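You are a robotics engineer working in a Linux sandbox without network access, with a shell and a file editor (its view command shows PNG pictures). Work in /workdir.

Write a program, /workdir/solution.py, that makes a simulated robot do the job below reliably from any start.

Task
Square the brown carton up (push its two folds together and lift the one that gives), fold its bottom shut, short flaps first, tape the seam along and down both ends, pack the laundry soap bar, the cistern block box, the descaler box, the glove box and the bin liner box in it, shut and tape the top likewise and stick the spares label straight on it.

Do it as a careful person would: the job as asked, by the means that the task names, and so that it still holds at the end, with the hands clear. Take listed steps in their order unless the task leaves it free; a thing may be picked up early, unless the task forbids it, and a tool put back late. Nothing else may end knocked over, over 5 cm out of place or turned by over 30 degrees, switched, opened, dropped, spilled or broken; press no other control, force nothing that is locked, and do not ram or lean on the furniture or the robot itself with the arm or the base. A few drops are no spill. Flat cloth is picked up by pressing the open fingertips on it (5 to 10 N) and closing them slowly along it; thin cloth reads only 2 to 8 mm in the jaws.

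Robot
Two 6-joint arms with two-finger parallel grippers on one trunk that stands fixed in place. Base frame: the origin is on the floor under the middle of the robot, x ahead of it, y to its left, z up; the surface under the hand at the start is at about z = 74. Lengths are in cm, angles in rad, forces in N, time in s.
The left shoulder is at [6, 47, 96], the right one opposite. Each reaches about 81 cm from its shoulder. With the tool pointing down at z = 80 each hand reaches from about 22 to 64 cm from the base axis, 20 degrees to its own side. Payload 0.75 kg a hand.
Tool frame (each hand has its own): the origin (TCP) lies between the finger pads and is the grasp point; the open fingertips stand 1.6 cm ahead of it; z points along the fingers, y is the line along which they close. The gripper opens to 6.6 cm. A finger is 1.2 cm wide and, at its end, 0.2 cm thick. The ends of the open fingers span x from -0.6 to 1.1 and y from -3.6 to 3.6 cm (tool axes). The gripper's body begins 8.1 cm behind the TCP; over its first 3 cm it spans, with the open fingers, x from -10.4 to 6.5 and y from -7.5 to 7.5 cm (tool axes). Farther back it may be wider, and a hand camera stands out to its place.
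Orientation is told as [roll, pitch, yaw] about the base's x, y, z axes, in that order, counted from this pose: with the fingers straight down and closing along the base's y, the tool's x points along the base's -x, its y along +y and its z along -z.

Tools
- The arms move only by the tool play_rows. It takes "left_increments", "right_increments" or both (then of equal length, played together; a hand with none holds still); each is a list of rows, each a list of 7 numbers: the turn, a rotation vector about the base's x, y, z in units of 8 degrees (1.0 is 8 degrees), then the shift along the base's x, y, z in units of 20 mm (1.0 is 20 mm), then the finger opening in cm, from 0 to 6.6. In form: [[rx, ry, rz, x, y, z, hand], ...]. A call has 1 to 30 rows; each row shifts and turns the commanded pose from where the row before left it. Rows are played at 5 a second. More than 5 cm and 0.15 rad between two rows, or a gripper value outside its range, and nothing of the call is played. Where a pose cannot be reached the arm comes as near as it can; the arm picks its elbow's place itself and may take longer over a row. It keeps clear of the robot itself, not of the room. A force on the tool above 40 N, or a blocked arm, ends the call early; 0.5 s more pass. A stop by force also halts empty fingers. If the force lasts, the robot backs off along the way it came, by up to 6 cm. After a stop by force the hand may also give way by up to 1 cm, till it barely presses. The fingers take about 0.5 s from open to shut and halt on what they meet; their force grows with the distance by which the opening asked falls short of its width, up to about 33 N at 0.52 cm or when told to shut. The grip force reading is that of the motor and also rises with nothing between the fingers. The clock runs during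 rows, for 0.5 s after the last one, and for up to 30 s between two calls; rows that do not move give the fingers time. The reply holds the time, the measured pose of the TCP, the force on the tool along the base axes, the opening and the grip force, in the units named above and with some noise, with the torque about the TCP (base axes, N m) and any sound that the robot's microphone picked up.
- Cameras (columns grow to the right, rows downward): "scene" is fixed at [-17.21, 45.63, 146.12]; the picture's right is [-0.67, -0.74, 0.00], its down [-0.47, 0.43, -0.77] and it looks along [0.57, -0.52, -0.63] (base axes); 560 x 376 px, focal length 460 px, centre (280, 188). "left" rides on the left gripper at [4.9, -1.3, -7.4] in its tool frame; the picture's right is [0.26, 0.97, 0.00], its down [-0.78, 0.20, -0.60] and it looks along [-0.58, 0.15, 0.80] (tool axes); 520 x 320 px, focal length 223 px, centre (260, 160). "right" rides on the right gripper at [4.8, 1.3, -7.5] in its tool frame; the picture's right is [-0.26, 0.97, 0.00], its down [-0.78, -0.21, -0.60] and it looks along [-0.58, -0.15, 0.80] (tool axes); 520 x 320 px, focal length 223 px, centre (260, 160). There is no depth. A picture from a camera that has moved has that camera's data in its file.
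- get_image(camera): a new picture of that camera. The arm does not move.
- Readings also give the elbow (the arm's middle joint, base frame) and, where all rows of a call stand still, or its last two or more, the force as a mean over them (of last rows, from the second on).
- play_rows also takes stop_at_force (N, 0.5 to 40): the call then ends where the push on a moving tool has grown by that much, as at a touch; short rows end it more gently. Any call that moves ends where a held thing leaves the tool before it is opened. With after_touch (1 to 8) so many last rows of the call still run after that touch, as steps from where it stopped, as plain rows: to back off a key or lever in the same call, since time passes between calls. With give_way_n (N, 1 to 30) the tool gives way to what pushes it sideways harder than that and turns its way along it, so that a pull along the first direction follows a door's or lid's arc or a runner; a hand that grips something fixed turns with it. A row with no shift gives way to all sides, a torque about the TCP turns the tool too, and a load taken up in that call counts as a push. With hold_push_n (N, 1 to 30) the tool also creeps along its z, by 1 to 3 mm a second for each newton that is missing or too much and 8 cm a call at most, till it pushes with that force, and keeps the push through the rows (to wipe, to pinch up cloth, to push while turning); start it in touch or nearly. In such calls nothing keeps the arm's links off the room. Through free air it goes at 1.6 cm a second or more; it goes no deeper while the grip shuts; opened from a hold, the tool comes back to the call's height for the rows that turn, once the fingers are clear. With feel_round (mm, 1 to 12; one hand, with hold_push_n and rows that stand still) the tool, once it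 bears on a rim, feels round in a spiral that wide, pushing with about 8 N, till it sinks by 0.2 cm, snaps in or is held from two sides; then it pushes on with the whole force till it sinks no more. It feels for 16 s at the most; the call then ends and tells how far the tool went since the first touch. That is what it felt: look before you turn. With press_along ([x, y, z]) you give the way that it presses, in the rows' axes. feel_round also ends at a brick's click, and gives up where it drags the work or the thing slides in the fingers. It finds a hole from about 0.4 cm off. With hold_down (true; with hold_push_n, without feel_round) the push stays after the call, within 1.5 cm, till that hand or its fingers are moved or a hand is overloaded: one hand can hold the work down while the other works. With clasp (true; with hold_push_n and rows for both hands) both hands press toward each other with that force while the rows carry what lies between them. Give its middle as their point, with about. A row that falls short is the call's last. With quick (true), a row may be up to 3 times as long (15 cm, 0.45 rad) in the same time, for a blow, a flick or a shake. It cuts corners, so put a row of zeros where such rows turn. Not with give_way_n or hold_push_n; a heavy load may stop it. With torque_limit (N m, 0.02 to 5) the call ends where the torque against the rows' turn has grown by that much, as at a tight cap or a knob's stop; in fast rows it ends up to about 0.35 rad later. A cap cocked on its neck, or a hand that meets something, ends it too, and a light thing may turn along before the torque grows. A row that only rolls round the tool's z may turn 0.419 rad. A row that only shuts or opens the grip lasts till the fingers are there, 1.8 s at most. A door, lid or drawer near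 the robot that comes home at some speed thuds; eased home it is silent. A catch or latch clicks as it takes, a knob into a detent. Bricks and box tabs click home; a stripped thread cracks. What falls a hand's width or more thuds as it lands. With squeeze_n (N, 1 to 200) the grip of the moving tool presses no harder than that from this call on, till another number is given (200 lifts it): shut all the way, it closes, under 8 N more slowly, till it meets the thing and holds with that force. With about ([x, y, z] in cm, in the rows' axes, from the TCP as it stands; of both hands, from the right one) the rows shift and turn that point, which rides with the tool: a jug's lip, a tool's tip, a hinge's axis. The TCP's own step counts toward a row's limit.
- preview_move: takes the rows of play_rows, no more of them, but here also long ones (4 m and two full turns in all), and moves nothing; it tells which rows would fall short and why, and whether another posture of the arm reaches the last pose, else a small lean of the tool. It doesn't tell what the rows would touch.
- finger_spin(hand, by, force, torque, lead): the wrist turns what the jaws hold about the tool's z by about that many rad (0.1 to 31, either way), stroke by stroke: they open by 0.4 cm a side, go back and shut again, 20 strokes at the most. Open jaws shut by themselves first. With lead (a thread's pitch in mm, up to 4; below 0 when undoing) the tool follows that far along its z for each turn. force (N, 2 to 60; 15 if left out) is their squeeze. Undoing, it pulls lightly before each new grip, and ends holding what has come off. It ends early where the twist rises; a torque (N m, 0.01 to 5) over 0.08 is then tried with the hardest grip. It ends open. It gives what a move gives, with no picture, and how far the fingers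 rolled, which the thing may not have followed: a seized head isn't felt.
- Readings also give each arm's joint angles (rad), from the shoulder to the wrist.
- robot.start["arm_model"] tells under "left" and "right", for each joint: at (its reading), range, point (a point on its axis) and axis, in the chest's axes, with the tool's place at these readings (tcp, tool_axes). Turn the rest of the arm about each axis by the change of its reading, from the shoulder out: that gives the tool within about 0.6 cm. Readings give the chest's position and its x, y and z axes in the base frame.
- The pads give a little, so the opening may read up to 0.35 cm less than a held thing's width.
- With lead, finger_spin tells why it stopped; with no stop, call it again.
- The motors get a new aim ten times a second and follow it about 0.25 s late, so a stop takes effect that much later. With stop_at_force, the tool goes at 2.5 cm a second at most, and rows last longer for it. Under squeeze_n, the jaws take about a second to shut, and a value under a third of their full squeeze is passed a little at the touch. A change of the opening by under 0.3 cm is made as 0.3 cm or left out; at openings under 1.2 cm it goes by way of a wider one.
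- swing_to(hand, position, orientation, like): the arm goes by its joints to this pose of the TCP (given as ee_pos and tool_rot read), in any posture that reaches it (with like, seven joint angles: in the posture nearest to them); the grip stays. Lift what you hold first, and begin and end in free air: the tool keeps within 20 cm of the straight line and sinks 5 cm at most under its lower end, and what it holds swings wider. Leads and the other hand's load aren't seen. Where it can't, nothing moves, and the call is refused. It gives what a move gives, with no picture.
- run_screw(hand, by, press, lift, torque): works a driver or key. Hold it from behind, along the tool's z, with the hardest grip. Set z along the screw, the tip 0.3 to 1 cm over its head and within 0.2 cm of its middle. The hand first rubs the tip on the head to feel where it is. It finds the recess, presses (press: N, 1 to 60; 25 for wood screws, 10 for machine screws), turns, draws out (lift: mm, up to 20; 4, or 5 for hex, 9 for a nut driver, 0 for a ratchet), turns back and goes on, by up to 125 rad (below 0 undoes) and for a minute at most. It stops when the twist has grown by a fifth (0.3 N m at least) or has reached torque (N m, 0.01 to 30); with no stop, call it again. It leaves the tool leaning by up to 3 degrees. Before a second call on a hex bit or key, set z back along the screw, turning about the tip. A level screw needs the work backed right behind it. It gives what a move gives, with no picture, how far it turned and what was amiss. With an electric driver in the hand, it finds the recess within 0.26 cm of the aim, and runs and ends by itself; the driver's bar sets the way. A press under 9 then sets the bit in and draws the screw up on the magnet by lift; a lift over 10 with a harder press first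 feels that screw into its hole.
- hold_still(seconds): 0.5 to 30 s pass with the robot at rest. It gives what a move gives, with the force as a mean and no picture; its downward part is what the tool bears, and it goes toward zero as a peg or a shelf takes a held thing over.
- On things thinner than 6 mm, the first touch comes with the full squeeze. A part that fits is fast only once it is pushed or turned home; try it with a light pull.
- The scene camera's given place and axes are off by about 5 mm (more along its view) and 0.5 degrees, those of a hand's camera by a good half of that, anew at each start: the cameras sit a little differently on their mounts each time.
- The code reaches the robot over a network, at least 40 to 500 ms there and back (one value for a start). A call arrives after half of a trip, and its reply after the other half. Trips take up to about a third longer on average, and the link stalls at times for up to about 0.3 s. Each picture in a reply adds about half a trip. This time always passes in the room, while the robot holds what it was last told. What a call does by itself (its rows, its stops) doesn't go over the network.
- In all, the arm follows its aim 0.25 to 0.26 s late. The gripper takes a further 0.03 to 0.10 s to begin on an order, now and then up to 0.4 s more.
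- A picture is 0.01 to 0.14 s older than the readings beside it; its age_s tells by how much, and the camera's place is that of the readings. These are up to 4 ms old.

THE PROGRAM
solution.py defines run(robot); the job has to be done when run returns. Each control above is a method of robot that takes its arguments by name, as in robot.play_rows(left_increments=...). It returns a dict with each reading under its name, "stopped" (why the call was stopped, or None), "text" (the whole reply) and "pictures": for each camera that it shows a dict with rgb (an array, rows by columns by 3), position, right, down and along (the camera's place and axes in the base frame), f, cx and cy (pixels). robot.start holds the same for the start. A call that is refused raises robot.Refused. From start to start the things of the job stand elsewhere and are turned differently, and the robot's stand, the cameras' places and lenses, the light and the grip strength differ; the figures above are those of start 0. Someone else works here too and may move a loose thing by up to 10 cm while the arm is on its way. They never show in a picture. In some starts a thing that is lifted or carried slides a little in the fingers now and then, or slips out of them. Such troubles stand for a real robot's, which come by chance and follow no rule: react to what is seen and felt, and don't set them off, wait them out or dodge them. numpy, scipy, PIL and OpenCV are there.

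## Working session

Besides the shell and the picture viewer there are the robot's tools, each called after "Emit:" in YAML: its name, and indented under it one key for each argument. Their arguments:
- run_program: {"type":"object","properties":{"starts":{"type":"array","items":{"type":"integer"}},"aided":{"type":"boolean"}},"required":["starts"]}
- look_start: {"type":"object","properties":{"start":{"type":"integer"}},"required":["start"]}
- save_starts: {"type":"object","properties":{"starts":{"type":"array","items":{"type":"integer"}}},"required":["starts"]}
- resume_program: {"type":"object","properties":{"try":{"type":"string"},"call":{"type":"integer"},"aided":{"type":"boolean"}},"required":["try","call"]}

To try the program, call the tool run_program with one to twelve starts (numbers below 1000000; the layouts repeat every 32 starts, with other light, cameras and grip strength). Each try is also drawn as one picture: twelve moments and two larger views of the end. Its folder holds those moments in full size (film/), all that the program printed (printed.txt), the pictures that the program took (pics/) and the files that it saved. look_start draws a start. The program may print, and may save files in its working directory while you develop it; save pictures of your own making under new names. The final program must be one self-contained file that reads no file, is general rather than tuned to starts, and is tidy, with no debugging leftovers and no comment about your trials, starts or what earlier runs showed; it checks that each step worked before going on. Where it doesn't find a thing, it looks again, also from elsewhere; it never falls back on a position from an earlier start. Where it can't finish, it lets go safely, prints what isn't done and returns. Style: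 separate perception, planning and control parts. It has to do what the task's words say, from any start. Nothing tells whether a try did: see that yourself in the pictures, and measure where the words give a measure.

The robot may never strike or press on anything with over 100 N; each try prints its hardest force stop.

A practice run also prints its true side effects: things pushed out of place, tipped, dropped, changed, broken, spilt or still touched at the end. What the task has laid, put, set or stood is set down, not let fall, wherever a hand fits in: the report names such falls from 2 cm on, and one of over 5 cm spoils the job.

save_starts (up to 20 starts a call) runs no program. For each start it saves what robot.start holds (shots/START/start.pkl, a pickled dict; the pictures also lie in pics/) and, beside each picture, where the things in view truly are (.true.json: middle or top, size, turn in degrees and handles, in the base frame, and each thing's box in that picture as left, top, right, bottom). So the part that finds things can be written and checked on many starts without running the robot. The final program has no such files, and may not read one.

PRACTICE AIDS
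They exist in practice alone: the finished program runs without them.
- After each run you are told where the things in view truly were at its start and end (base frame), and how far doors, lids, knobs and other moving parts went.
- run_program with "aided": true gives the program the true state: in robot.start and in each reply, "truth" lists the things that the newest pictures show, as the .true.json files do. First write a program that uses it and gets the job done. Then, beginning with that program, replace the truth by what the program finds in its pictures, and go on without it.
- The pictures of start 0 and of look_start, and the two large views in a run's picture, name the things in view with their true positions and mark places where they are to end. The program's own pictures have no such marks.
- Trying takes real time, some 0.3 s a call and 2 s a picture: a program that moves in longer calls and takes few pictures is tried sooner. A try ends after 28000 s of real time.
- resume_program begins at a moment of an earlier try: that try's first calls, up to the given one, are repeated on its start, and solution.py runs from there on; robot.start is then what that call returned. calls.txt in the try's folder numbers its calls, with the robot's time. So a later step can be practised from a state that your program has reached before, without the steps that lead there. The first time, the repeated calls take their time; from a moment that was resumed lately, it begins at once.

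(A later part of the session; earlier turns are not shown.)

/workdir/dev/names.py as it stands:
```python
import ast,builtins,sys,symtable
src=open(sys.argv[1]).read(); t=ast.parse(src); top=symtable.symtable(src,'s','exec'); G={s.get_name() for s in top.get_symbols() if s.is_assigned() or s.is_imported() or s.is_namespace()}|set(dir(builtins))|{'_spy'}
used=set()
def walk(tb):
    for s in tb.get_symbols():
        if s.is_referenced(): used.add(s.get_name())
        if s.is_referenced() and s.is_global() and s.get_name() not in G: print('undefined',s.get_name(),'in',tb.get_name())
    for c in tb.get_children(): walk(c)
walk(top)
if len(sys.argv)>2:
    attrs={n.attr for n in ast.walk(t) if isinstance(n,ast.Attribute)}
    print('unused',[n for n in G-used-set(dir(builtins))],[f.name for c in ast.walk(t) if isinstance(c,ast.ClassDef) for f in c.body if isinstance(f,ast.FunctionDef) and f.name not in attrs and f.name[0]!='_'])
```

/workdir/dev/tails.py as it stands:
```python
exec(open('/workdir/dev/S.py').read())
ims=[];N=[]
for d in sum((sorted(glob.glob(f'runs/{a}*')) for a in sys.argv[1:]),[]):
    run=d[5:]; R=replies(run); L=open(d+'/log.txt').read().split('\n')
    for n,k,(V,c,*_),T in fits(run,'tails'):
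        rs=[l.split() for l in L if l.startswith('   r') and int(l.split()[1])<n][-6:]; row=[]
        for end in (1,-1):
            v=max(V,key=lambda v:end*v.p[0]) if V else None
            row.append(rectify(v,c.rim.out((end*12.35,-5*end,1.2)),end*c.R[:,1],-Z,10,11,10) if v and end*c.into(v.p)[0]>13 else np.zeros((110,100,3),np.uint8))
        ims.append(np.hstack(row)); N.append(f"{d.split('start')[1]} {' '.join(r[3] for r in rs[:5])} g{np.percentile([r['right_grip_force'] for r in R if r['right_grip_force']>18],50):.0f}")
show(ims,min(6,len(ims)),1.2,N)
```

Emit:
run_program:
  starts: [136,137,138,139,140,141,142,143,144,145,146,147]
  aided: true

```text
start 136: the program ran to its end; ended at 1947 s after 785 calls; force stops 0; side effects: none; picture: runs/168_start136/film.png
truly, at the start (base frame, cm): brown carton middle [30.9, -8.4, 74.2], turned -87.0 degrees; laundry soap bar middle [28.2, 11.0, 75.7], turned -3.0 degrees; brown carton inside top [26.2, -8.6, 82.8], turned -87.0 degrees; cistern block box middle [30.3, 23.2, 75.5], turned -144.0 degrees; descaler box middle [50.2, 34.2, 75.8], turned -35.0 degrees; glove box middle [35.3, -41.9, 75.9], turned 177.0 degrees; bin liner box middle [54.9, -29.4, 76.0], turned 117.0 degrees; spares label middle [52.1, 20.2, 81.5], turned -92.0 degrees; brown carton left wall middle [30.8, -4.9, 74.9], turned to 2.0 degrees (shut 90.0, open 0.0); brown carton left top flap middle [40.0, -4.4, 74.9], turned to 0.0 degrees (shut 90.0, open 0.0); brown carton back wall middle [31.8, -25.4, 75.2], turned to 178.0 degrees (shut 90.0, open 0.0); brown carton back top flap middle [41.4, -24.9, 75.2], turned to 0.0 degrees (shut 90.0, open 0.0); brown carton left bottom flap middle [21.5, -5.3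, 74.9], turned to 0.0 degrees (shut 90.0, open 0.0); brown carton front top flap middle [40.6, -7.9, 74.2], turned to 0.0 degrees (shut 90.0, open 0.0); brown carton back bottom flap middle [22.1, -25.8, 75.2], turned to 0.0 degrees (shut 90.0, open 0.0); label feeder middle [54.7, 20.1, 77.7], turned -92.0 degrees
truly, at the end (base frame, cm): brown carton middle [39.9, 2.0, 79.5], turned -4.0 degrees; spares label middle [40.1, -3.8, 85.1], turned -96.0 degrees; red tape gun middle [43.9, -59.5, 76.9], turned 4.0 degrees; brown carton back wall middle [39.4, -15.4, 79.5], turned to 92.2 degrees (shut 90.0, open 0.0); brown carton back top flap middle [39.7, -11.1, 84.8], turned to 90.1 degrees (shut 90.0, open 0.0); brown carton left top flap middle [31.8, -6.0, 84.4], turned to 89.8 degrees (shut 90.0, open 0.0); label feeder middle [54.7, 20.1, 77.7], turned -92.0 degrees
truly, parts that move: brown carton left wall turns from 90 (shut) to 0 (open) degrees: 2 at the start, 2 to 135 on the way, 87.8 at the end; brown carton left top flap turns from 90 (shut) to 0 (open) degrees: 0 at the start, -0.8 to 127.8 on the way, 89.8 at the end; brown carton back wall turns from 90 (shut) to 0 (open) degrees: 178 at the start, 45 to 178 on the way, 92.2 at the end; brown carton back top flap turns from 90 (shut) to 0 (open) degrees: 0 at the start, -1.8 to 90.3 on the way, 90.1 at the end; brown carton left bottom flap turns from 90 (shut) to 0 (open) degrees: 0 at the start, 0 to 136.5 on the way, 89.7 at the end; brown carton front top flap turns from 90 (shut) to 0 (open) degrees: 0 at the start, -1.5 to 90.3 on the way, 89.3 at the end; brown carton back bottom flap turns from 90 (shut) to 0 (open) degrees: 0 at the start, -2.7 to 90.3 on the way, 90 at the end; brown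 carton front bottom flap turns from 90 (shut) to 0 (open) degrees: 0 at the start, 0 to 90.3 on the way, 89.5 at the end

start 137: the program ran to its end; ended at 2129 s after 846 calls; force stops 0; side effects: none; picture: runs/168_start137/film.png
truly, at the start (base frame, cm): laundry soap bar middle [26.5, 32.8, 75.7], turned 66.0 degrees; brown carton inside top [27.8, -6.9, 82.8], turned -70.0 degrees; cistern block box middle [51.0, 28.9, 75.5], turned 170.0 degrees; descaler box middle [37.9, 15.3, 75.8], turned 51.0 degrees; glove box middle [38.7, -39.5, 75.9], turned -1.0 degrees; bin liner box middle [55.1, -40.8, 76.0], turned -14.0 degrees; spares label middle [50.0, 12.9, 81.5], turned -88.0 degrees; brown carton left top flap middle [39.8, 1.1, 74.9], turned to 0.0 degrees (shut 90.0, open 0.0); brown carton back wall middle [38.0, -21.3, 75.2], turned to 178.0 degrees (shut 90.0, open 0.0); brown carton back bottom flap middle [28.9, -24.6, 75.2], turned to 0.0 degrees (shut 90.0, open 0.0); brown carton left wall middle [31.1, -2.0, 74.9], turned to 2.0 degrees (shut 90.0, open 0.0); label feeder middle [52.6, 13.1, 77.7], turned -88.0 degrees; brown carton front top flap middle [41.3, -2.1, 74.2], turned to 0.0 degrees (shut 90.0, open 0.0); brown carton left bottom flap middle [22.4, -5.1, 74.9], turned to 0.0 degrees (shut 90.0, open 0.0); brown carton back top flap middle [47.1, -18.1, 75.2], turned to 0.0 degrees (shut 90.0, open 0.0)
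truly, at the end (base frame, cm): brown carton middle [40.3, 1.9, 79.5], turned -2.0 degrees; spares label middle [40.1, -4.1, 85.0], turned -91.0 degrees; red tape gun middle [47.5, -63.5, 76.9], turned -1.0 degrees; brown carton back wall middle [40.2, -15.4, 79.5], turned to 92.3 degrees (shut 90.0, open 0.0); brown carton back top flap middle [40.4, -11.1, 84.8], turned to 90.1 degrees (shut 90.0, open 0.0); brown carton left top flap middle [32.4, -6.3, 84.4], turned to 90.0 degrees (shut 90.0, open 0.0)
truly, parts that move: brown carton left top flap turns from 90 (shut) to 0 (open) degrees: 0 at the start, -2 to 129.6 on the way, 90 at the end; brown carton back wall turns from 90 (shut) to 0 (open) degrees: 178 at the start, 45 to 178 on the way, 92.3 at the end; brown carton back bottom flap turns from 90 (shut) to 0 (open) degrees: 0 at the start, -2.3 to 90.3 on the way, 90.1 at the end; brown carton left wall turns from 90 (shut) to 0 (open) degrees: 2 at the start, 2 to 135 on the way, 87.7 at the end; brown carton front top flap turns from 90 (shut) to 0 (open) degrees: 0 at the start, -1.4 to 90.3 on the way, 90.3 at the end; brown carton left bottom flap turns from 90 (shut) to 0 (open) degrees: 0 at the start, 0 to 135.3 on the way, 89.7 at the end; brown carton back top flap turns from 90 (shut) to 0 (open) degrees: 0 at the start, -1.5 to 90.3 on the way, 90.1 at the end; brown carton front bottom flap turns from 90 (shut) to 0 (open) degrees: 0 at the start, 0 to 90.3 on the way, 90.1 at the end

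start 138: the program ran to its end; ended at 2074 s after 765 calls; force stops 0; side effects: none; picture: runs/168_start138/film.png
truly, at the start (base frame, cm): brown carton middle [38.3, -12.6, 74.2], turned -81.0 degrees; laundry soap bar middle [36.8, 33.6, 75.7], turned 66.0 degrees; brown carton inside top [33.6, -13.3, 82.8], turned -81.0 degrees; cistern block box middle [28.8, 13.2, 75.5], turned -10.0 degrees; descaler box middle [25.2, 26.7, 75.8], turned -92.0 degrees; glove box middle [28.2, -46.0, 75.9], turned 1.0 degrees; bin liner box middle [47.2, -48.7, 76.0], turned 1.0 degrees; spares label middle [44.1, 13.5, 81.5], turned -108.0 degrees; brown carton back wall middle [40.9, -29.3, 75.2], turned to 178.0 degrees (shut 90.0, open 0.0); brown carton back bottom flap middle [31.3, -30.8, 75.2], turned to 0.0 degrees (shut 90.0, open 0.0); brown carton front bottom flap middle [28.7, -14.0, 74.2], turned to 0.0 degrees (shut 90.0, open 0.0); brown carton left wall middle [37.7, -9.1, 74.9], turned to 2.0 degrees (shut 90.0, open 0.0); brown carton left bottom flap middle [28.6, -10.5, 74.9], turned to 0.0 degrees (shut 90.0, open 0.0); brown carton back top flap middle [50.4, -27.9, 75.2], turned to 0.0 degrees (shut 90.0, open 0.0); brown carton front top flap middle [47.8, -11.1, 74.2], turned to 0.0 degrees (shut 90.0, open 0.0); brown carton left top flap middle [46.9, -7.7, 74.9], turned to 0.0 degrees (shut 90.0, open 0.0)
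truly, at the end (base frame, cm): brown carton middle [39.5, 2.3, 79.5], turned -2.0 degrees; spares label middle [40.1, -3.1, 85.0], turned -90.0 degrees; red tape gun middle [44.5, -60.6, 76.9], turned 2.0 degrees; brown carton back wall middle [39.5, -15.1, 79.5], turned to 92.2 degrees (shut 90.0, open 0.0); brown carton back top flap middle [39.7, -10.8, 84.8], turned to 90.1 degrees (shut 90.0, open 0.0); brown carton left top flap middle [31.6, -5.9, 84.4], turned to 89.8 degrees (shut 90.0, open 0.0)
truly, parts that move: brown carton back wall turns from 90 (shut) to 0 (open) degrees: 178 at the start, 45 to 178 on the way, 92.2 at the end; brown carton back bottom flap turns from 90 (shut) to 0 (open) degrees: 0 at the start, -2.5 to 90.3 on the way, 90 at the end; brown carton front bottom flap turns from 90 (shut) to 0 (open) degrees: 0 at the start, 0 to 90.3 on the way, 89.8 at the end; brown carton left wall turns from 90 (shut) to 0 (open) degrees: 2 at the start, 2 to 135 on the way, 87.8 at the end; brown carton left bottom flap turns from 90 (shut) to 0 (open) degrees: 0 at the start, 0 to 136.5 on the way, 89.7 at the end; brown carton back top flap turns from 90 (shut) to 0 (open) degrees: 0 at the start, -1.4 to 90.3 on the way, 90.1 at the end; brown carton front top flap turns from 90 (shut) to 0 (open) degrees: 0 at the start, -1.5 to 90.3 on the way, 89.9 at the end; brown carton left top flap turns from 90 (shut) to 0 (open) degrees: 0 at the start, -0.9 to 128.1 on the way, 89.8 at the end

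start 139: the program ran to its end; ended at 1940 s after 722 calls; force stops 0; side effects: none; picture: runs/168_start139/film.png
truly, at the start (base frame, cm): brown carton middle [33.5, -2.5, 74.2], turned -90.0 degrees; laundry soap bar middle [38.3, 36.6, 75.7], turned -145.0 degrees; brown carton inside top [28.8, -2.5, 82.8], turned -90.0 degrees; cistern block box middle [28.0, 20.3, 75.5], turned 158.0 degrees; descaler box middle [23.7, 40.1, 75.8], turned 36.0 degrees; glove box middle [25.0, -37.8, 75.9], turned 1.0 degrees; bin liner box middle [40.8, -34.4, 76.0], turned -179.0 degrees; spares label middle [42.0, 23.0, 81.5], turned -90.0 degrees; brown carton back wall middle [33.5, -19.5, 75.2], turned to 178.0 degrees (shut 90.0, open 0.0); brown carton back bottom flap middle [23.9, -19.5, 75.2], turned to 0.0 degrees (shut 90.0, open 0.0); brown carton right wall middle [33.5, -23.0, 74.5], turned to 2.0 degrees (shut 90.0, open 0.0); brown carton back top flap middle [43.1, -19.5, 75.2], turned to 0.0 degrees (shut 90.0, open 0.0); brown carton right bottom flap middle [24.3, -23.0, 74.5], turned to -0.0 degrees (shut 90.0, open 0.0); brown carton left wall middle [33.5, 1.0, 74.9], turned to 2.0 degrees (shut 90.0, open 0.0); brown carton front bottom flap middle [23.9, -2.5, 74.2], turned to 0.0 degrees (shut 90.0, open 0.0); brown carton front top flap middle [43.1, -2.5, 74.2], turned to 0.0 degrees (shut 90.0, open 0.0)
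truly, at the end (base frame, cm): brown carton middle [39.2, 2.2, 79.5], turned -3.0 degrees; spares label middle [40.2, -3.7, 85.0], turned -92.0 degrees; red tape gun middle [36.9, -50.9, 76.9], turned 21.0 degrees; label feeder middle [44.6, 23.0, 77.7], turned -90.0 degrees; brown carton back wall middle [39.0, -15.2, 79.5], turned to 92.3 degrees (shut 90.0, open 0.0); brown carton back top flap middle [39.2, -10.9, 84.8], turned to 90.2 degrees (shut 90.0, open 0.0); brown carton left top flap middle [31.2, -6.0, 84.4], turned to 90.0 degrees (shut 90.0, open 0.0)
truly, parts that move: brown carton back wall turns from 90 (shut) to 0 (open) degrees: 178 at the start, 45 to 178 on the way, 92.3 at the end; brown carton back bottom flap turns from 90 (shut) to 0 (open) degrees: 0 at the start, -1.7 to 90.3 on the way, 90 at the end; brown carton right wall turns from 90 (shut) to 0 (open) degrees: 2 at the start, 2 to 135 on the way, 87.7 at the end; brown carton back top flap turns from 90 (shut) to 0 (open) degrees: 0 at the start, -1.2 to 90.3 on the way, 90.2 at the end; brown carton right bottom flap turns from 90 (shut) to 0 (open) degrees: -0 at the start, -0.6 to 134.9 on the way, 89.7 at the end; brown carton left wall turns from 90 (shut) to 0 (open) degrees: 2 at the start, 2 to 135 on the way, 87.7 at the end; brown carton front bottom flap turns from 90 (shut) to 0 (open) degrees: 0 at the start, 0 to 90.3 on the way, 89.5 at the end; brown carton front top flap turns from 90 (shut) to 0 (open) degrees: 0 at the start, -1.5 to 90.3 on the way, 90.3 at the end

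start 140: the program ran to its end; ended at 2031 s after 761 calls; force stops 1, the hardest at 40 N; side effects: none; picture: runs/168_start140/film.png
truly, at the start (base frame, cm): laundry soap bar middle [40.0, 9.5, 75.7], turned 0.0 degrees; brown carton inside top [35.7, -7.0, 82.8], turned -103.0 degrees; cistern block box middle [36.5, 19.0, 75.5], turned 25.0 degrees; descaler box middle [34.3, 32.4, 75.8], turned -139.0 degrees; glove box middle [30.3, -38.9, 75.9], turned -20.0 degrees; bin liner box middle [44.5, -43.4, 76.0], turned -1.0 degrees; spares label middle [51.5, 13.4, 81.5], turned -79.0 degrees; brown carton back wall middle [36.5, -24.6, 75.2], turned to 178.0 degrees (shut 90.0, open 0.0); brown carton back top flap middle [45.9, -26.7, 75.2], turned to 0.0 degrees (shut 90.0, open 0.0); brown carton back bottom flap middle [27.1, -22.5, 75.2], turned to 0.0 degrees (shut 90.0, open 0.0); brown carton front top flap middle [49.7, -10.1, 74.2], turned to 0.0 degrees (shut 90.0, open 0.0); brown carton left wall middle [41.0, -4.6, 74.9], turned to 2.0 degrees (shut 90.0, open 0.0); brown carton left top flap middle [50.0, -6.6, 74.9], turned to 0.0 degrees (shut 90.0, open 0.0); brown carton front bottom flap middle [30.9, -5.9, 74.2], turned to 0.0 degrees (shut 90.0, open 0.0); brown carton left bottom flap middle [32.0, -2.5, 74.9], turned to 0.0 degrees (shut 90.0, open 0.0); carton leaflet middle [67.6, -21.4, 87.3], turned -101.0 degrees
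truly, at the end (base frame, cm): brown carton middle [40.2, 1.5, 79.5], turned -2.0 degrees; spares label middle [40.3, -5.0, 85.0], turned -90.0 degrees; red tape gun middle [38.1, -57.7, 76.9], turned 12.0 degrees; brown carton back wall middle [40.2, -15.9, 79.5], turned to 92.3 degrees (shut 90.0, open 0.0); brown carton back top flap middle [40.4, -11.6, 84.8], turned to 90.1 degrees (shut 90.0, open 0.0); brown carton left top flap middle [32.4, -6.7, 84.4], turned to 89.8 degrees (shut 90.0, open 0.0)
truly, parts that move: brown carton back wall turns from 90 (shut) to 0 (open) degrees: 178 at the start, 45 to 178 on the way, 92.3 at the end; brown carton back top flap turns from 90 (shut) to 0 (open) degrees: 0 at the start, -1.2 to 90.3 on the way, 90.1 at the end; brown carton back bottom flap turns from 90 (shut) to 0 (open) degrees: 0 at the start, -2.4 to 90.3 on the way, 90 at the end; brown carton front top flap turns from 90 (shut) to 0 (open) degrees: 0 at the start, -1.5 to 90.1 on the way, 89.7 at the end; brown carton left wall turns from 90 (shut) to 0 (open) degrees: 2 at the start, 2 to 135 on the way, 87.7 at the end; brown carton left top flap turns from 90 (shut) to 0 (open) degrees: 0 at the start, -0.8 to 128.7 on the way, 89.8 at the end; brown carton front bottom flap turns from 90 (shut) to 0 (open) degrees: 0 at the start, 0 to 90.3 on the way, 90 at the end; brown carton left bottom flap turns from 90 (shut) to 0 (open) degrees: 0 at the start, 0 to 134.3 on the way, 89.7 at the end

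start 141: the program ran to its end; ended at 2101 s after 795 calls; force stops 0; side effects: none; picture: runs/168_start141/film.png
truly, at the start (base frame, cm): brown carton middle [43.7, -0.1, 74.2], turned -95.0 degrees; laundry soap bar middle [50.8, 20.6, 75.7], turned -175.0 degrees; brown carton inside top [39.0, 0.3, 82.8], turned -95.0 degrees; cistern block box middle [53.3, 31.7, 75.5], turned 3.0 degrees; descaler box middle [41.0, 39.2, 75.8], turned 173.0 degrees; glove box middle [43.3, -32.2, 75.9], turned -3.0 degrees; bin liner box middle [58.6, -32.6, 76.0], turned 1.0 degrees; spares label middle [65.0, 26.9, 81.5], turned -97.0 degrees; brown carton back bottom flap middle [32.8, -16.2, 75.2], turned to 0.0 degrees (shut 90.0, open 0.0); brown carton front bottom flap middle [34.1, 0.7, 74.2], turned to 0.0 degrees (shut 90.0, open 0.0); brown carton left bottom flap middle [34.8, 4.2, 74.9], turned to 0.0 degrees (shut 90.0, open 0.0); brown carton back wall middle [42.4, -17.0, 75.2], turned to 178.0 degrees (shut 90.0, open 0.0); brown carton left wall middle [44.0, 3.4, 74.9], turned to 2.0 degrees (shut 90.0, open 0.0); brown carton back top flap middle [52.0, -17.8, 75.2], turned to 0.0 degrees (shut 90.0, open 0.0); brown carton left top flap middle [53.2, 2.7, 74.9], turned to 0.0 degrees (shut 90.0, open 0.0); brown carton front top flap middle [53.3, -0.8, 74.2], turned to 0.0 degrees (shut 90.0, open 0.0)
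truly, at the end (base frame, cm): brown carton middle [40.0, 0.4, 79.5], turned -2.0 degrees; spares label middle [40.3, -5.4, 85.0], turned -92.0 degrees; brown carton back wall middle [39.8, -16.9, 79.5], turned to 91.1 degrees (shut 90.0, open 0.0); brown carton back top flap middle [39.9, -12.6, 84.8], turned to 90.1 degrees (shut 90.0, open 0.0); red tape gun middle [57.8, -48.8, 76.9], turned -22.0 degrees; brown carton left top flap middle [32.0, -7.9, 84.4], turned to 89.9 degrees (shut 90.0, open 0.0)
truly, parts that move: brown carton back bottom flap turns from 90 (shut) to 0 (open) degrees: 0 at the start, -1.4 to 90.3 on the way, 90 at the end; brown carton front bottom flap turns from 90 (shut) to 0 (open) degrees: 0 at the start, -0.3 to 90.3 on the way, 90.1 at the end; brown carton left bottom flap turns from 90 (shut) to 0 (open) degrees: 0 at the start, 0 to 134.8 on the way, 89.7 at the end; brown carton back wall turns from 90 (shut) to 0 (open) degrees: 178 at the start, 45 to 178 on the way, 91.1 at the end; brown carton left wall turns from 90 (shut) to 0 (open) degrees: 2 at the start, 2 to 135 on the way, 88.9 at the end; brown carton back top flap turns from 90 (shut) to 0 (open) degrees: 0 at the start, -1.8 to 90.3 on the way, 90.1 at the end; brown carton left top flap turns from 90 (shut) to 0 (open) degrees: 0 at the start, -1.2 to 128.5 on the way, 89.9 at the end; brown carton front top flap turns from 90 (shut) to 0 (open) degrees: 0 at the start, -1.4 to 90.2 on the way, 90.2 at the end

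start 142: the program ran to its end; ended at 1939 s after 731 calls; force stops 0; side effects: none; picture: runs/168_start142/film.png
truly, at the start (base frame, cm): brown carton middle [45.1, -4.2, 74.2], turned -84.0 degrees; laundry soap bar middle [40.0, 16.4, 75.7], turned -21.0 degrees; brown carton inside top [40.4, -4.7, 82.8], turned -84.0 degrees; cistern block box middle [49.1, 40.6, 75.5], turned -62.0 degrees; descaler box middle [36.6, 42.1, 75.8], turned -1.0 degrees; glove box middle [41.3, -36.7, 75.9], turned 7.0 degrees; bin liner box middle [60.5, -37.4, 76.0], turned -8.0 degrees; spares label middle [51.8, 19.6, 81.5], turned -91.0 degrees; brown carton front bottom flap middle [35.5, -5.2, 74.2], turned to 0.0 degrees (shut 90.0, open 0.0); brown carton back bottom flap middle [37.1, -22.1, 75.2], turned to 0.0 degrees (shut 90.0, open 0.0); brown carton left bottom flap middle [35.5, -1.6, 74.9], turned to 0.0 degrees (shut 90.0, open 0.0); brown carton back wall middle [46.7, -21.1, 75.2], turned to 178.0 degrees (shut 90.0, open 0.0); brown carton left wall middle [44.7, -0.7, 74.9], turned to 2.0 degrees (shut 90.0, open 0.0); brown carton front top flap middle [54.7, -3.3, 74.2], turned to 0.0 degrees (shut 90.0, open 0.0); brown carton back top flap middle [56.3, -20.2, 75.2], turned to 0.0 degrees (shut 90.0, open 0.0); brown carton left top flap middle [53.9, 0.2, 74.9], turned to 0.0 degrees (shut 90.0, open 0.0)
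truly, at the end (base frame, cm): brown carton middle [40.2, 0.0, 79.5], turned -1.0 degrees; spares label middle [40.1, -5.4, 85.0], turned -91.0 degrees; red tape gun middle [49.8, -52.1, 76.9], turned -12.0 degrees; brown carton back wall middle [40.2, -17.4, 79.5], turned to 91.0 degrees (shut 90.0, open 0.0); brown carton back top flap middle [40.2, -13.0, 84.8], turned to 90.1 degrees (shut 90.0, open 0.0); brown carton left top flap middle [32.3, -8.5, 84.4], turned to 89.8 degrees (shut 90.0, open 0.0); label feeder middle [54.4, 19.5, 77.7], turned -91.0 degrees
truly, parts that move: brown carton front bottom flap turns from 90 (shut) to 0 (open) degrees: 0 at the start, 0 to 90.3 on the way, 90.2 at the end; brown carton back bottom flap turns from 90 (shut) to 0 (open) degrees: 0 at the start, -1.4 to 90.3 on the way, 90.1 at the end; brown carton left bottom flap turns from 90 (shut) to 0 (open) degrees: 0 at the start, 0 to 134.8 on the way, 89.8 at the end; brown carton back wall turns from 90 (shut) to 0 (open) degrees: 178 at the start, 45 to 178 on the way, 91 at the end; brown carton left wall turns from 90 (shut) to 0 (open) degrees: 2 at the start, 2 to 135 on the way, 89 at the end; brown carton front top flap turns from 90 (shut) to 0 (open) degrees: 0 at the start, -1.5 to 90.3 on the way, 90 at the end; brown carton back top flap turns from 90 (shut) to 0 (open) degrees: 0 at the start, -1.7 to 90.3 on the way, 90.1 at the end; brown carton left top flap turns from 90 (shut) to 0 (open) degrees: 0 at the start, -0.8 to 126.4 on the way, 89.8 at the end

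start 143: the program ran to its end; ended at 1802 s after 719 calls; force stops 0; side effects: none; picture: runs/168_start143/film.png
truly, at the start (base frame, cm): brown carton middle [41.7, -5.9, 74.2], turned -65.0 degrees; laundry soap bar middle [40.5, 34.4, 75.7], turned -8.0 degrees; brown carton inside top [37.5, -7.9, 82.8], turned -65.0 degrees; cistern block box middle [43.8, 17.5, 75.5], turned 105.0 degrees; descaler box middle [33.1, 15.8, 75.8], turned -149.0 degrees; glove box middle [34.5, -40.7, 75.9], turned -17.0 degrees; bin liner box middle [56.4, -38.0, 76.0], turned 28.0 degrees; spares label middle [57.6, 14.2, 81.5], turned -80.0 degrees; brown carton back bottom flap middle [40.3, -25.4, 75.2], turned to 0.0 degrees (shut 90.0, open 0.0); brown carton back wall middle [49.0, -21.3, 75.2], turned to 178.0 degrees (shut 90.0, open 0.0); brown carton front bottom flap middle [33.0, -10.0, 74.2], turned to 0.0 degrees (shut 90.0, open 0.0); brown carton left bottom flap middle [31.9, -6.7, 74.9], turned to 0.0 degrees (shut 90.0, open 0.0); brown carton left wall middle [40.2, -2.8, 74.9], turned to 2.0 degrees (shut 90.0, open 0.0); brown carton left top flap middle [48.6, 1.2, 74.9], turned to 0.0 degrees (shut 90.0, open 0.0); brown carton back top flap middle [57.7, -17.2, 75.2], turned to 0.0 degrees (shut 90.0, open 0.0); brown carton front top flap middle [50.4, -1.8, 74.2], turned to 0.0 degrees (shut 90.0, open 0.0)
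truly, at the end (base frame, cm): brown carton middle [39.6, 2.6, 79.5], turned -3.0 degrees; spares label middle [40.3, -3.3, 85.0], turned -94.0 degrees; red tape gun middle [45.0, -57.7, 76.9], turned 9.0 degrees; brown carton back wall middle [39.3, -14.8, 79.5], turned to 92.1 degrees (shut 90.0, open 0.0); brown carton back top flap middle [39.5, -10.5, 84.8], turned to 90.1 degrees (shut 90.0, open 0.0); brown carton left top flap middle [31.6, -5.6, 84.4], turned to 89.9 degrees (shut 90.0, open 0.0)
truly, parts that move: brown carton back bottom flap turns from 90 (shut) to 0 (open) degrees: 0 at the start, -1.9 to 90.3 on the way, 90 at the end; brown carton back wall turns from 90 (shut) to 0 (open) degrees: 178 at the start, 45 to 178 on the way, 92.1 at the end; brown carton front bottom flap turns from 90 (shut) to 0 (open) degrees: 0 at the start, -1.5 to 90.3 on the way, 90 at the end; brown carton left bottom flap turns from 90 (shut) to 0 (open) degrees: 0 at the start, 0 to 136.3 on the way, 89.7 at the end; brown carton left wall turns from 90 (shut) to 0 (open) degrees: 2 at the start, 2 to 135 on the way, 87.9 at the end; brown carton left top flap turns from 90 (shut) to 0 (open) degrees: 0 at the start, -0.8 to 130.5 on the way, 89.9 at the end; brown carton back top flap turns from 90 (shut) to 0 (open) degrees: 0 at the start, -1.1 to 90.3 on the way, 90.1 at the end; brown carton front top flap turns from 90 (shut) to 0 (open) degrees: 0 at the start, -1.3 to 90.3 on the way, 90.2 at the end

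start 144: the program ran to its end; ended at 2148 s after 779 calls; force stops 0; side effects: none; picture: runs/168_start144/film.png
truly, at the start (base frame, cm): brown carton middle [49.5, -14.8, 74.2], turned -99.0 degrees; laundry soap bar middle [40.3, 4.0, 75.7], turned -179.0 degrees; brown carton inside top [44.8, -14.1, 82.8], turned -99.0 degrees; cistern block box middle [58.8, 28.7, 75.5], turned -158.0 degrees; descaler box middle [37.9, 13.6, 75.8], turned 30.0 degrees; glove box middle [42.0, -47.4, 75.9], turned -8.0 degrees; bin liner box middle [60.6, -48.6, 76.0], turned -9.0 degrees; spares label middle [54.4, 9.3, 81.5], turned -83.0 degrees; brown carton back bottom flap middle [37.3, -30.1, 75.2], turned to 0.0 degrees (shut 90.0, open 0.0); brown carton back wall middle [46.8, -31.6, 75.2], turned to 178.0 degrees (shut 90.0, open 0.0); brown carton back top flap middle [56.4, -33.1, 75.2], turned to 0.0 degrees (shut 90.0, open 0.0); brown carton front bottom flap middle [39.9, -13.3, 74.2], turned to 0.0 degrees (shut 90.0, open 0.0); label feeder middle [57.0, 9.6, 77.7], turned -83.0 degrees; brown carton left bottom flap middle [40.9, -9.9, 74.9], turned to 0.0 degrees (shut 90.0, open 0.0); brown carton left wall middle [50.0, -11.3, 74.9], turned to 2.0 degrees (shut 90.0, open 0.0); brown carton front top flap middle [59.0, -16.3, 74.2], turned to 0.0 degrees (shut 90.0, open 0.0)
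truly, at the end (base frame, cm): brown carton middle [41.3, 0.3, 79.5], turned -2.0 degrees; spares label middle [40.6, -5.4, 85.0], turned -91.0 degrees; brown carton back wall middle [41.0, -17.0, 79.5], turned to 91.2 degrees (shut 90.0, open 0.0); brown carton back top flap middle [41.2, -12.7, 84.8], turned to 90.1 degrees (shut 90.0, open 0.0); brown carton left top flap middle [33.3, -8.0, 84.4], turned to 90.0 degrees (shut 90.0, open 0.0); red tape gun middle [56.3, -62.3, 76.9], turned 6.0 degrees
truly, parts that move: brown carton back bottom flap turns from 90 (shut) to 0 (open) degrees: 0 at the start, -1.5 to 90.3 on the way, 90 at the end; brown carton back wall turns from 90 (shut) to 0 (open) degrees: 178 at the start, 45 to 178 on the way, 91.2 at the end; brown carton back top flap turns from 90 (shut) to 0 (open) degrees: 0 at the start, -1.3 to 90.3 on the way, 90.1 at the end; brown carton front bottom flap turns from 90 (shut) to 0 (open) degrees: 0 at the start, -0.9 to 90.3 on the way, 90.2 at the end; brown carton left bottom flap turns from 90 (shut) to 0 (open) degrees: 0 at the start, 0 to 135.9 on the way, 89.7 at the end; brown carton left wall turns from 90 (shut) to 0 (open) degrees: 2 at the start, 2 to 135 on the way, 88.8 at the end; brown carton front top flap turns from 90 (shut) to 0 (open) degrees: 0 at the start, -1.4 to 90.3 on the way, 90.3 at the end; brown carton left top flap turns from 90 (shut) to 0 (open) degrees: 0 at the start, -1.1 to 130.5 on the way, 90 at the end

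start 145: the program ran to its end; ended at 2103 s after 779 calls; force stops 0; side effects: none; picture: runs/168_start145/film.png
truly, at the start (base frame, cm): laundry soap bar middle [28.7, 15.6, 75.7], turned 16.0 degrees; brown carton inside top [34.5, -3.3, 82.8], turned -92.0 degrees; cistern block box middle [29.6, 24.8, 75.5], turned -6.0 degrees; descaler box middle [28.2, 36.1, 75.8], turned 2.0 degrees; glove box middle [27.2, -36.6, 75.9], turned -17.0 degrees; bin liner box middle [43.1, -38.4, 76.0], turned -26.0 degrees; spares label middle [43.8, 22.4, 81.5], turned -111.0 degrees; brown carton back bottom flap middle [29.1, -20.2, 75.2], turned to 0.0 degrees (shut 90.0, open 0.0); brown carton back wall middle [38.7, -20.4, 75.2], turned to 178.0 degrees (shut 90.0, open 0.0); brown carton front bottom flap middle [29.6, -3.2, 74.2], turned to 0.0 degrees (shut 90.0, open 0.0); brown carton left bottom flap middle [30.1, 0.3, 74.9], turned to 0.0 degrees (shut 90.0, open 0.0); brown carton left wall middle [39.3, 0.1, 74.9], turned to 2.0 degrees (shut 90.0, open 0.0); brown carton back top flap middle [48.4, -20.7, 75.2], turned to 0.0 degrees (shut 90.0, open 0.0); brown carton front top flap middle [48.9, -3.7, 74.2], turned to 0.0 degrees (shut 90.0, open 0.0); brown carton left top flap middle [48.6, -0.2, 74.9], turned to 0.0 degrees (shut 90.0, open 0.0); label feeder middle [46.2, 21.5, 77.7], turned -111.0 degrees
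truly, at the end (base frame, cm): brown carton middle [39.9, 2.1, 79.5], turned -3.0 degrees; spares label middle [40.8, -3.5, 85.0], turned -93.0 degrees; red tape gun middle [43.4, -52.8, 76.9], turned 15.0 degrees; label feeder middle [46.2, 21.5, 77.7], turned -111.0 degrees; brown carton back wall middle [39.7, -15.3, 79.5], turned to 92.3 degrees (shut 90.0, open 0.0); brown carton back top flap middle [39.9, -10.9, 84.8], turned to 90.0 degrees (shut 90.0, open 0.0); brown carton left top flap middle [32.0, -6.0, 84.4], turned to 89.8 degrees (shut 90.0, open 0.0)
truly, parts that move: brown carton back bottom flap turns from 90 (shut) to 0 (open) degrees: 0 at the start, -1.9 to 90.3 on the way, 90.1 at the end; brown carton back wall turns from 90 (shut) to 0 (open) degrees: 178 at the start, 45 to 178 on the way, 92.3 at the end; brown carton front bottom flap turns from 90 (shut) to 0 (open) degrees: 0 at the start, -0.6 to 90.3 on the way, 90.1 at the end; brown carton left bottom flap turns from 90 (shut) to 0 (open) degrees: 0 at the start, 0 to 134.8 on the way, 89.7 at the end; brown carton left wall turns from 90 (shut) to 0 (open) degrees: 2 at the start, 2 to 135 on the way, 87.7 at the end; brown carton back top flap turns from 90 (shut) to 0 (open) degrees: 0 at the start, -1.1 to 90.2 on the way, 90 at the end; brown carton front top flap turns from 90 (shut) to 0 (open) degrees: 0 at the start, -1.4 to 90 on the way, 89.9 at the end; brown carton left top flap turns from 90 (shut) to 0 (open) degrees: 0 at the start, -1.1 to 129 on the way, 89.8 at the end

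start 146: the program ran to its end; ended at 1853 s after 717 calls; force stops 0; side effects: none; picture: runs/168_start146/film.png
truly, at the start (base frame, cm): laundry soap bar middle [44.7, 21.2, 75.7], turned -174.0 degrees; brown carton inside top [41.3, 0.5, 82.8], turned -95.0 degrees; cistern block box middle [35.8, 31.3, 75.5], turned 108.0 degrees; descaler box middle [43.3, 43.6, 75.8], turned 97.0 degrees; glove box middle [35.7, -32.5, 75.9], turned -13.0 degrees; bin liner box middle [50.1, -35.0, 76.0], turned -4.0 degrees; spares label middle [58.8, 33.4, 81.5], turned -118.0 degrees; brown carton back bottom flap middle [34.8, -16.0, 75.2], turned to 0.0 degrees (shut 90.0, open 0.0); brown carton back wall middle [44.4, -16.9, 75.2], turned to 178.0 degrees (shut 90.0, open 0.0); brown carton front bottom flap middle [36.4, 0.9, 74.2], turned to 0.0 degrees (shut 90.0, open 0.0); brown carton left bottom flap middle [37.1, 4.4, 74.9], turned to 0.0 degrees (shut 90.0, open 0.0); brown carton left wall middle [46.3, 3.5, 74.9], turned to 2.0 degrees (shut 90.0, open 0.0); brown carton back top flap middle [54.0, -17.8, 75.2], turned to 0.0 degrees (shut 90.0, open 0.0); label feeder middle [61.1, 32.2, 77.7], turned -118.0 degrees; brown carton front top flap middle [55.6, -0.8, 74.2], turned to 0.0 degrees (shut 90.0, open 0.0); brown carton left top flap middle [55.5, 2.7, 74.9], turned to 0.0 degrees (shut 90.0, open 0.0)
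truly, at the end (base frame, cm): brown carton middle [39.3, 1.2, 79.5], turned -4.0 degrees; spares label middle [39.5, -4.8, 85.0], turned -94.0 degrees; red tape gun middle [49.6, -48.7, 76.9], turned 20.0 degrees; brown carton back wall middle [38.8, -16.2, 79.5], turned to 91.8 degrees (shut 90.0, open 0.0); brown carton back top flap middle [39.0, -11.9, 84.8], turned to 90.2 degrees (shut 90.0, open 0.0); brown carton left top flap middle [31.2, -6.9, 84.4], turned to 90.0 degrees (shut 90.0, open 0.0); label feeder middle [61.1, 32.2, 77.7], turned -118.0 degrees
truly, parts that move: brown carton back bottom flap turns from 90 (shut) to 0 (open) degrees: 0 at the start, -1.6 to 90.3 on the way, 90.1 at the end; brown carton back wall turns from 90 (shut) to 0 (open) degrees: 178 at the start, 45 to 178 on the way, 91.8 at the end; brown carton front bottom flap turns from 90 (shut) to 0 (open) degrees: 0 at the start, -1.3 to 90.3 on the way, 90 at the end; brown carton left bottom flap turns from 90 (shut) to 0 (open) degrees: 0 at the start, 0 to 136.5 on the way, 89.7 at the end; brown carton left wall turns from 90 (shut) to 0 (open) degrees: 2 at the start, 2 to 135 on the way, 88.2 at the end; brown carton back top flap turns from 90 (shut) to 0 (open) degrees: 0 at the start, -1.5 to 90.3 on the way, 90.2 at the end; brown carton front top flap turns from 90 (shut) to 0 (open) degrees: 0 at the start, -1.5 to 90.3 on the way, 90.3 at the end; brown carton left top flap turns from 90 (shut) to 0 (open) degrees: 0 at the start, -0.9 to 130 on the way, 90 at the end

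start 147: the program ran to its end; ended at 1969 s after 808 calls; force stops 0; side effects: none; picture: runs/168_start147/film.png
truly, at the start (base frame, cm): brown carton middle [43.5, -12.5, 74.2], turned -90.0 degrees; laundry soap bar middle [35.0, 5.5, 75.7], turned -2.0 degrees; brown carton inside top [38.8, -12.5, 82.8], turned -90.0 degrees; cistern block box middle [35.0, 14.0, 75.5], turned 3.0 degrees; descaler box middle [41.0, 29.2, 75.8], turned 66.0 degrees; glove box middle [35.0, -47.8, 75.9], turned 1.0 degrees; bin liner box middle [50.0, -47.8, 76.0], turned -2.0 degrees; spares label middle [52.0, 13.0, 81.5], turned -90.0 degrees; brown carton left bottom flap middle [34.3, -9.0, 74.9], turned to 0.0 degrees (shut 90.0, open 0.0); brown carton left wall middle [43.5, -9.0, 74.9], turned to 2.0 degrees (shut 90.0, open 0.0); brown carton front bottom flap middle [33.9, -12.5, 74.2], turned to 0.0 degrees (shut 90.0, open 0.0); label feeder middle [54.6, 13.0, 77.7], turned -90.0 degrees; brown carton back bottom flap middle [33.9, -29.5, 75.2], turned to 0.0 degrees (shut 90.0, open 0.0); brown carton left top flap middle [52.7, -9.0, 74.9], turned to 0.0 degrees (shut 90.0, open 0.0); brown carton back wall middle [43.5, -29.5, 75.2], turned to 178.0 degrees (shut 90.0, open 0.0); brown carton right bottom flap middle [34.2, -33.0, 74.5], turned to -0.0 degrees (shut 90.0, open 0.0)
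truly, at the end (base frame, cm): brown carton middle [39.8, 1.6, 79.5], turned -2.0 degrees; spares label middle [40.6, -3.8, 85.0], turned -92.0 degrees; red tape gun middle [46.0, -60.7, 76.9], turned 3.0 degrees; brown carton back wall middle [39.8, -15.7, 79.5], turned to 92.2 degrees (shut 90.0, open 0.0); brown carton back top flap middle [40.0, -11.4, 84.8], turned to 90.1 degrees (shut 90.0, open 0.0); brown carton left top flap middle [32.0, -6.6, 84.4], turned to 89.8 degrees (shut 90.0, open 0.0)
truly, parts that move: brown carton left bottom flap turns from 90 (shut) to 0 (open) degrees: 0 at the start, 0 to 133.6 on the way, 89.7 at the end; brown carton left wall turns from 90 (shut) to 0 (open) degrees: 2 at the start, 2 to 135 on the way, 87.8 at the end; brown carton front bottom flap turns from 90 (shut) to 0 (open) degrees: 0 at the start, -0.1 to 90.3 on the way, 89.8 at the end; brown carton back bottom flap turns from 90 (shut) to 0 (open) degrees: 0 at the start, -2.2 to 90.3 on the way, 90 at the end; brown carton left top flap turns from 90 (shut) to 0 (open) degrees: 0 at the start, -1 to 128.5 on the way, 89.8 at the end; brown carton back wall turns from 90 (shut) to 0 (open) degrees: 178 at the start, 45 to 178 on the way, 92.2 at the end; brown carton right bottom flap turns from 90 (shut) to 0 (open) degrees: -0 at the start, -0.8 to 131.9 on the way, 89.7 at the end; brown carton right wall turns from 90 (shut) to 0 (open) degrees: 2 at the start, 2 to 135 on the way, 87.8 at the end
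```

```bash
cd /workdir; dev/s 168 | grep -v "^ g .*-> e\|^ f " | cut -c1-200
```

```text
== 168_start136 781 1946.8
52/S1 ! 79 ['stopped in row 5 (right hand): the held thing left the tool']
 Trying again: a move ended early (stopped in row 5 (right hand): the held thing left the tool).
492/S12 none? area 525 12.25
608/S16 h 670 (([0.9, 0. , 0.6]), -8)
 h 681 (([1.1, 0. , 0.5]), -4)
689/S17 h 697 (([1.9, 0. , 0.5]), -1)
775/S20 DONE
== 168_start137 842 2128.5
52/S1 ! 66 ['stopped in row 5 (right hand): the held thing left the tool']
 Trying again: a move ended early (stopped in row 5 (right hand): the held thing left the tool).
 g 84 glove b e(0.5 0.5 -10) -> None
 ! 96 ['stopped in row 5 (right hand): the held thing left the tool']
 Trying again: a move ended early (stopped in row 5 (right hand): the held thing left the tool).
 g 117 glove b e(4.9 1.1 -0) -> None
836/S20 DONE
== 168_start138 761 2074.3
700/S18 h 725 (([-1. ,  0. , -0.5]), 0)
755/S20 DONE
== 168_start139 718 1940.2
712/S20 DONE
== 168_start140 757 2030.8
52/S1 ! 113 ['stopped in row 21 (left hand): passed its limit at 40 N']
389/S11 ! 414 ['stopped in row 5 (left hand): the held thing left the tool']
 Trying again: a move ended early (stopped in row 5 (left hand): the held thing left the tool).
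751/S20 DONE
== 168_start141 791 2100.7
52/S1 ! 79 ['stopped in row 5 (right hand): the held thing left the tool']
 Trying again: a move ended early (stopped in row 5 (right hand): the held thing left the tool).
480/S12 none? area 512 14.75
594/S16 h 668 (([0.7, 0. , 0.8]), -1)
676/S17 h 684 (([1.1, 0. , 0.6]), 3)
762/S20 DONE
== 168_start142 727 1939.0
656/S18 ! 673 ['left hand out of reach, approached as far as the arm can: row 14 (row 14: joint 6 at its end (1 is at the shoulder); short by 0.8 cm and 0.105 rad)']
712/S20 DONE
== 168_start143 715 1802.4
164/S5 h 246 (([1.1, 0. , 0.7]), 1)
254/S6 h 263 (([1.4, 0. , 0.5]), 3)
652/S18 ! 670 ["left hand out of reach, approached as far as the arm can: row 11 (row 11: the arm can't take that pose from this posture; short by 0.5 cm and 0.087 rad)"]
709/S20 DONE
== 168_start144 775 2147.7
205/S5 h 294 (([0.6, 0. , 0.9]), 1)
302/S6 h 310 (([0.7, 0. , 0.9]), 1)
518/S13 g 543 bin lin e(-0.3 -0.7 -0) -> e(-0.3 -1.0 -0)
685/S17 h 693 (([0.9, 0. , 0.6]), 3)
769/S20 DONE
== 168_start145 775 2102.4
511/S13 ! 533 ["stopped in row 5 (right hand): changed by as much as was asked"]
769/S20 DONE
== 168_start146 717 1853.3
711/S20 DONE
== 168_start147 804 1968.9
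287/S6 h 295 (([0.6, 0. , 0.7]), -10)
384/S10 g 407 cistern e(4.6 5.9 1) -> None
 Trying again: the cistern block box is hemmed in.
515/S12 none? area 547 13.75
710/S17 h 718 (([1.3, 0. , 1.1]), -16)
741/S18 ! 759 ['left hand out of reach, approached as far as the arm can: row 13 (row 13: joint 6 at its end (1 is at the shoulder); short by 0.2 cm and 0.052 rad)']
798/S20 DONE
```

```bash
cd /workdir && cp -r src keep/src168 && cat src/[a-f]*_*.py > solution.py && wc -l solution.py && python3 dev/names.py solution.py; ls src; export OMP_NUM_THREADS=1; python3 dev/tails.py 168
```

```text
2512 solution.py
a_geometry.py
b_perception.py
b_things.py
c_travel.py
d_plan.py
d_site.py
dev.py
devend.py
e_control.py
exp.py
f_job.py
lib0.py
x0.py
```

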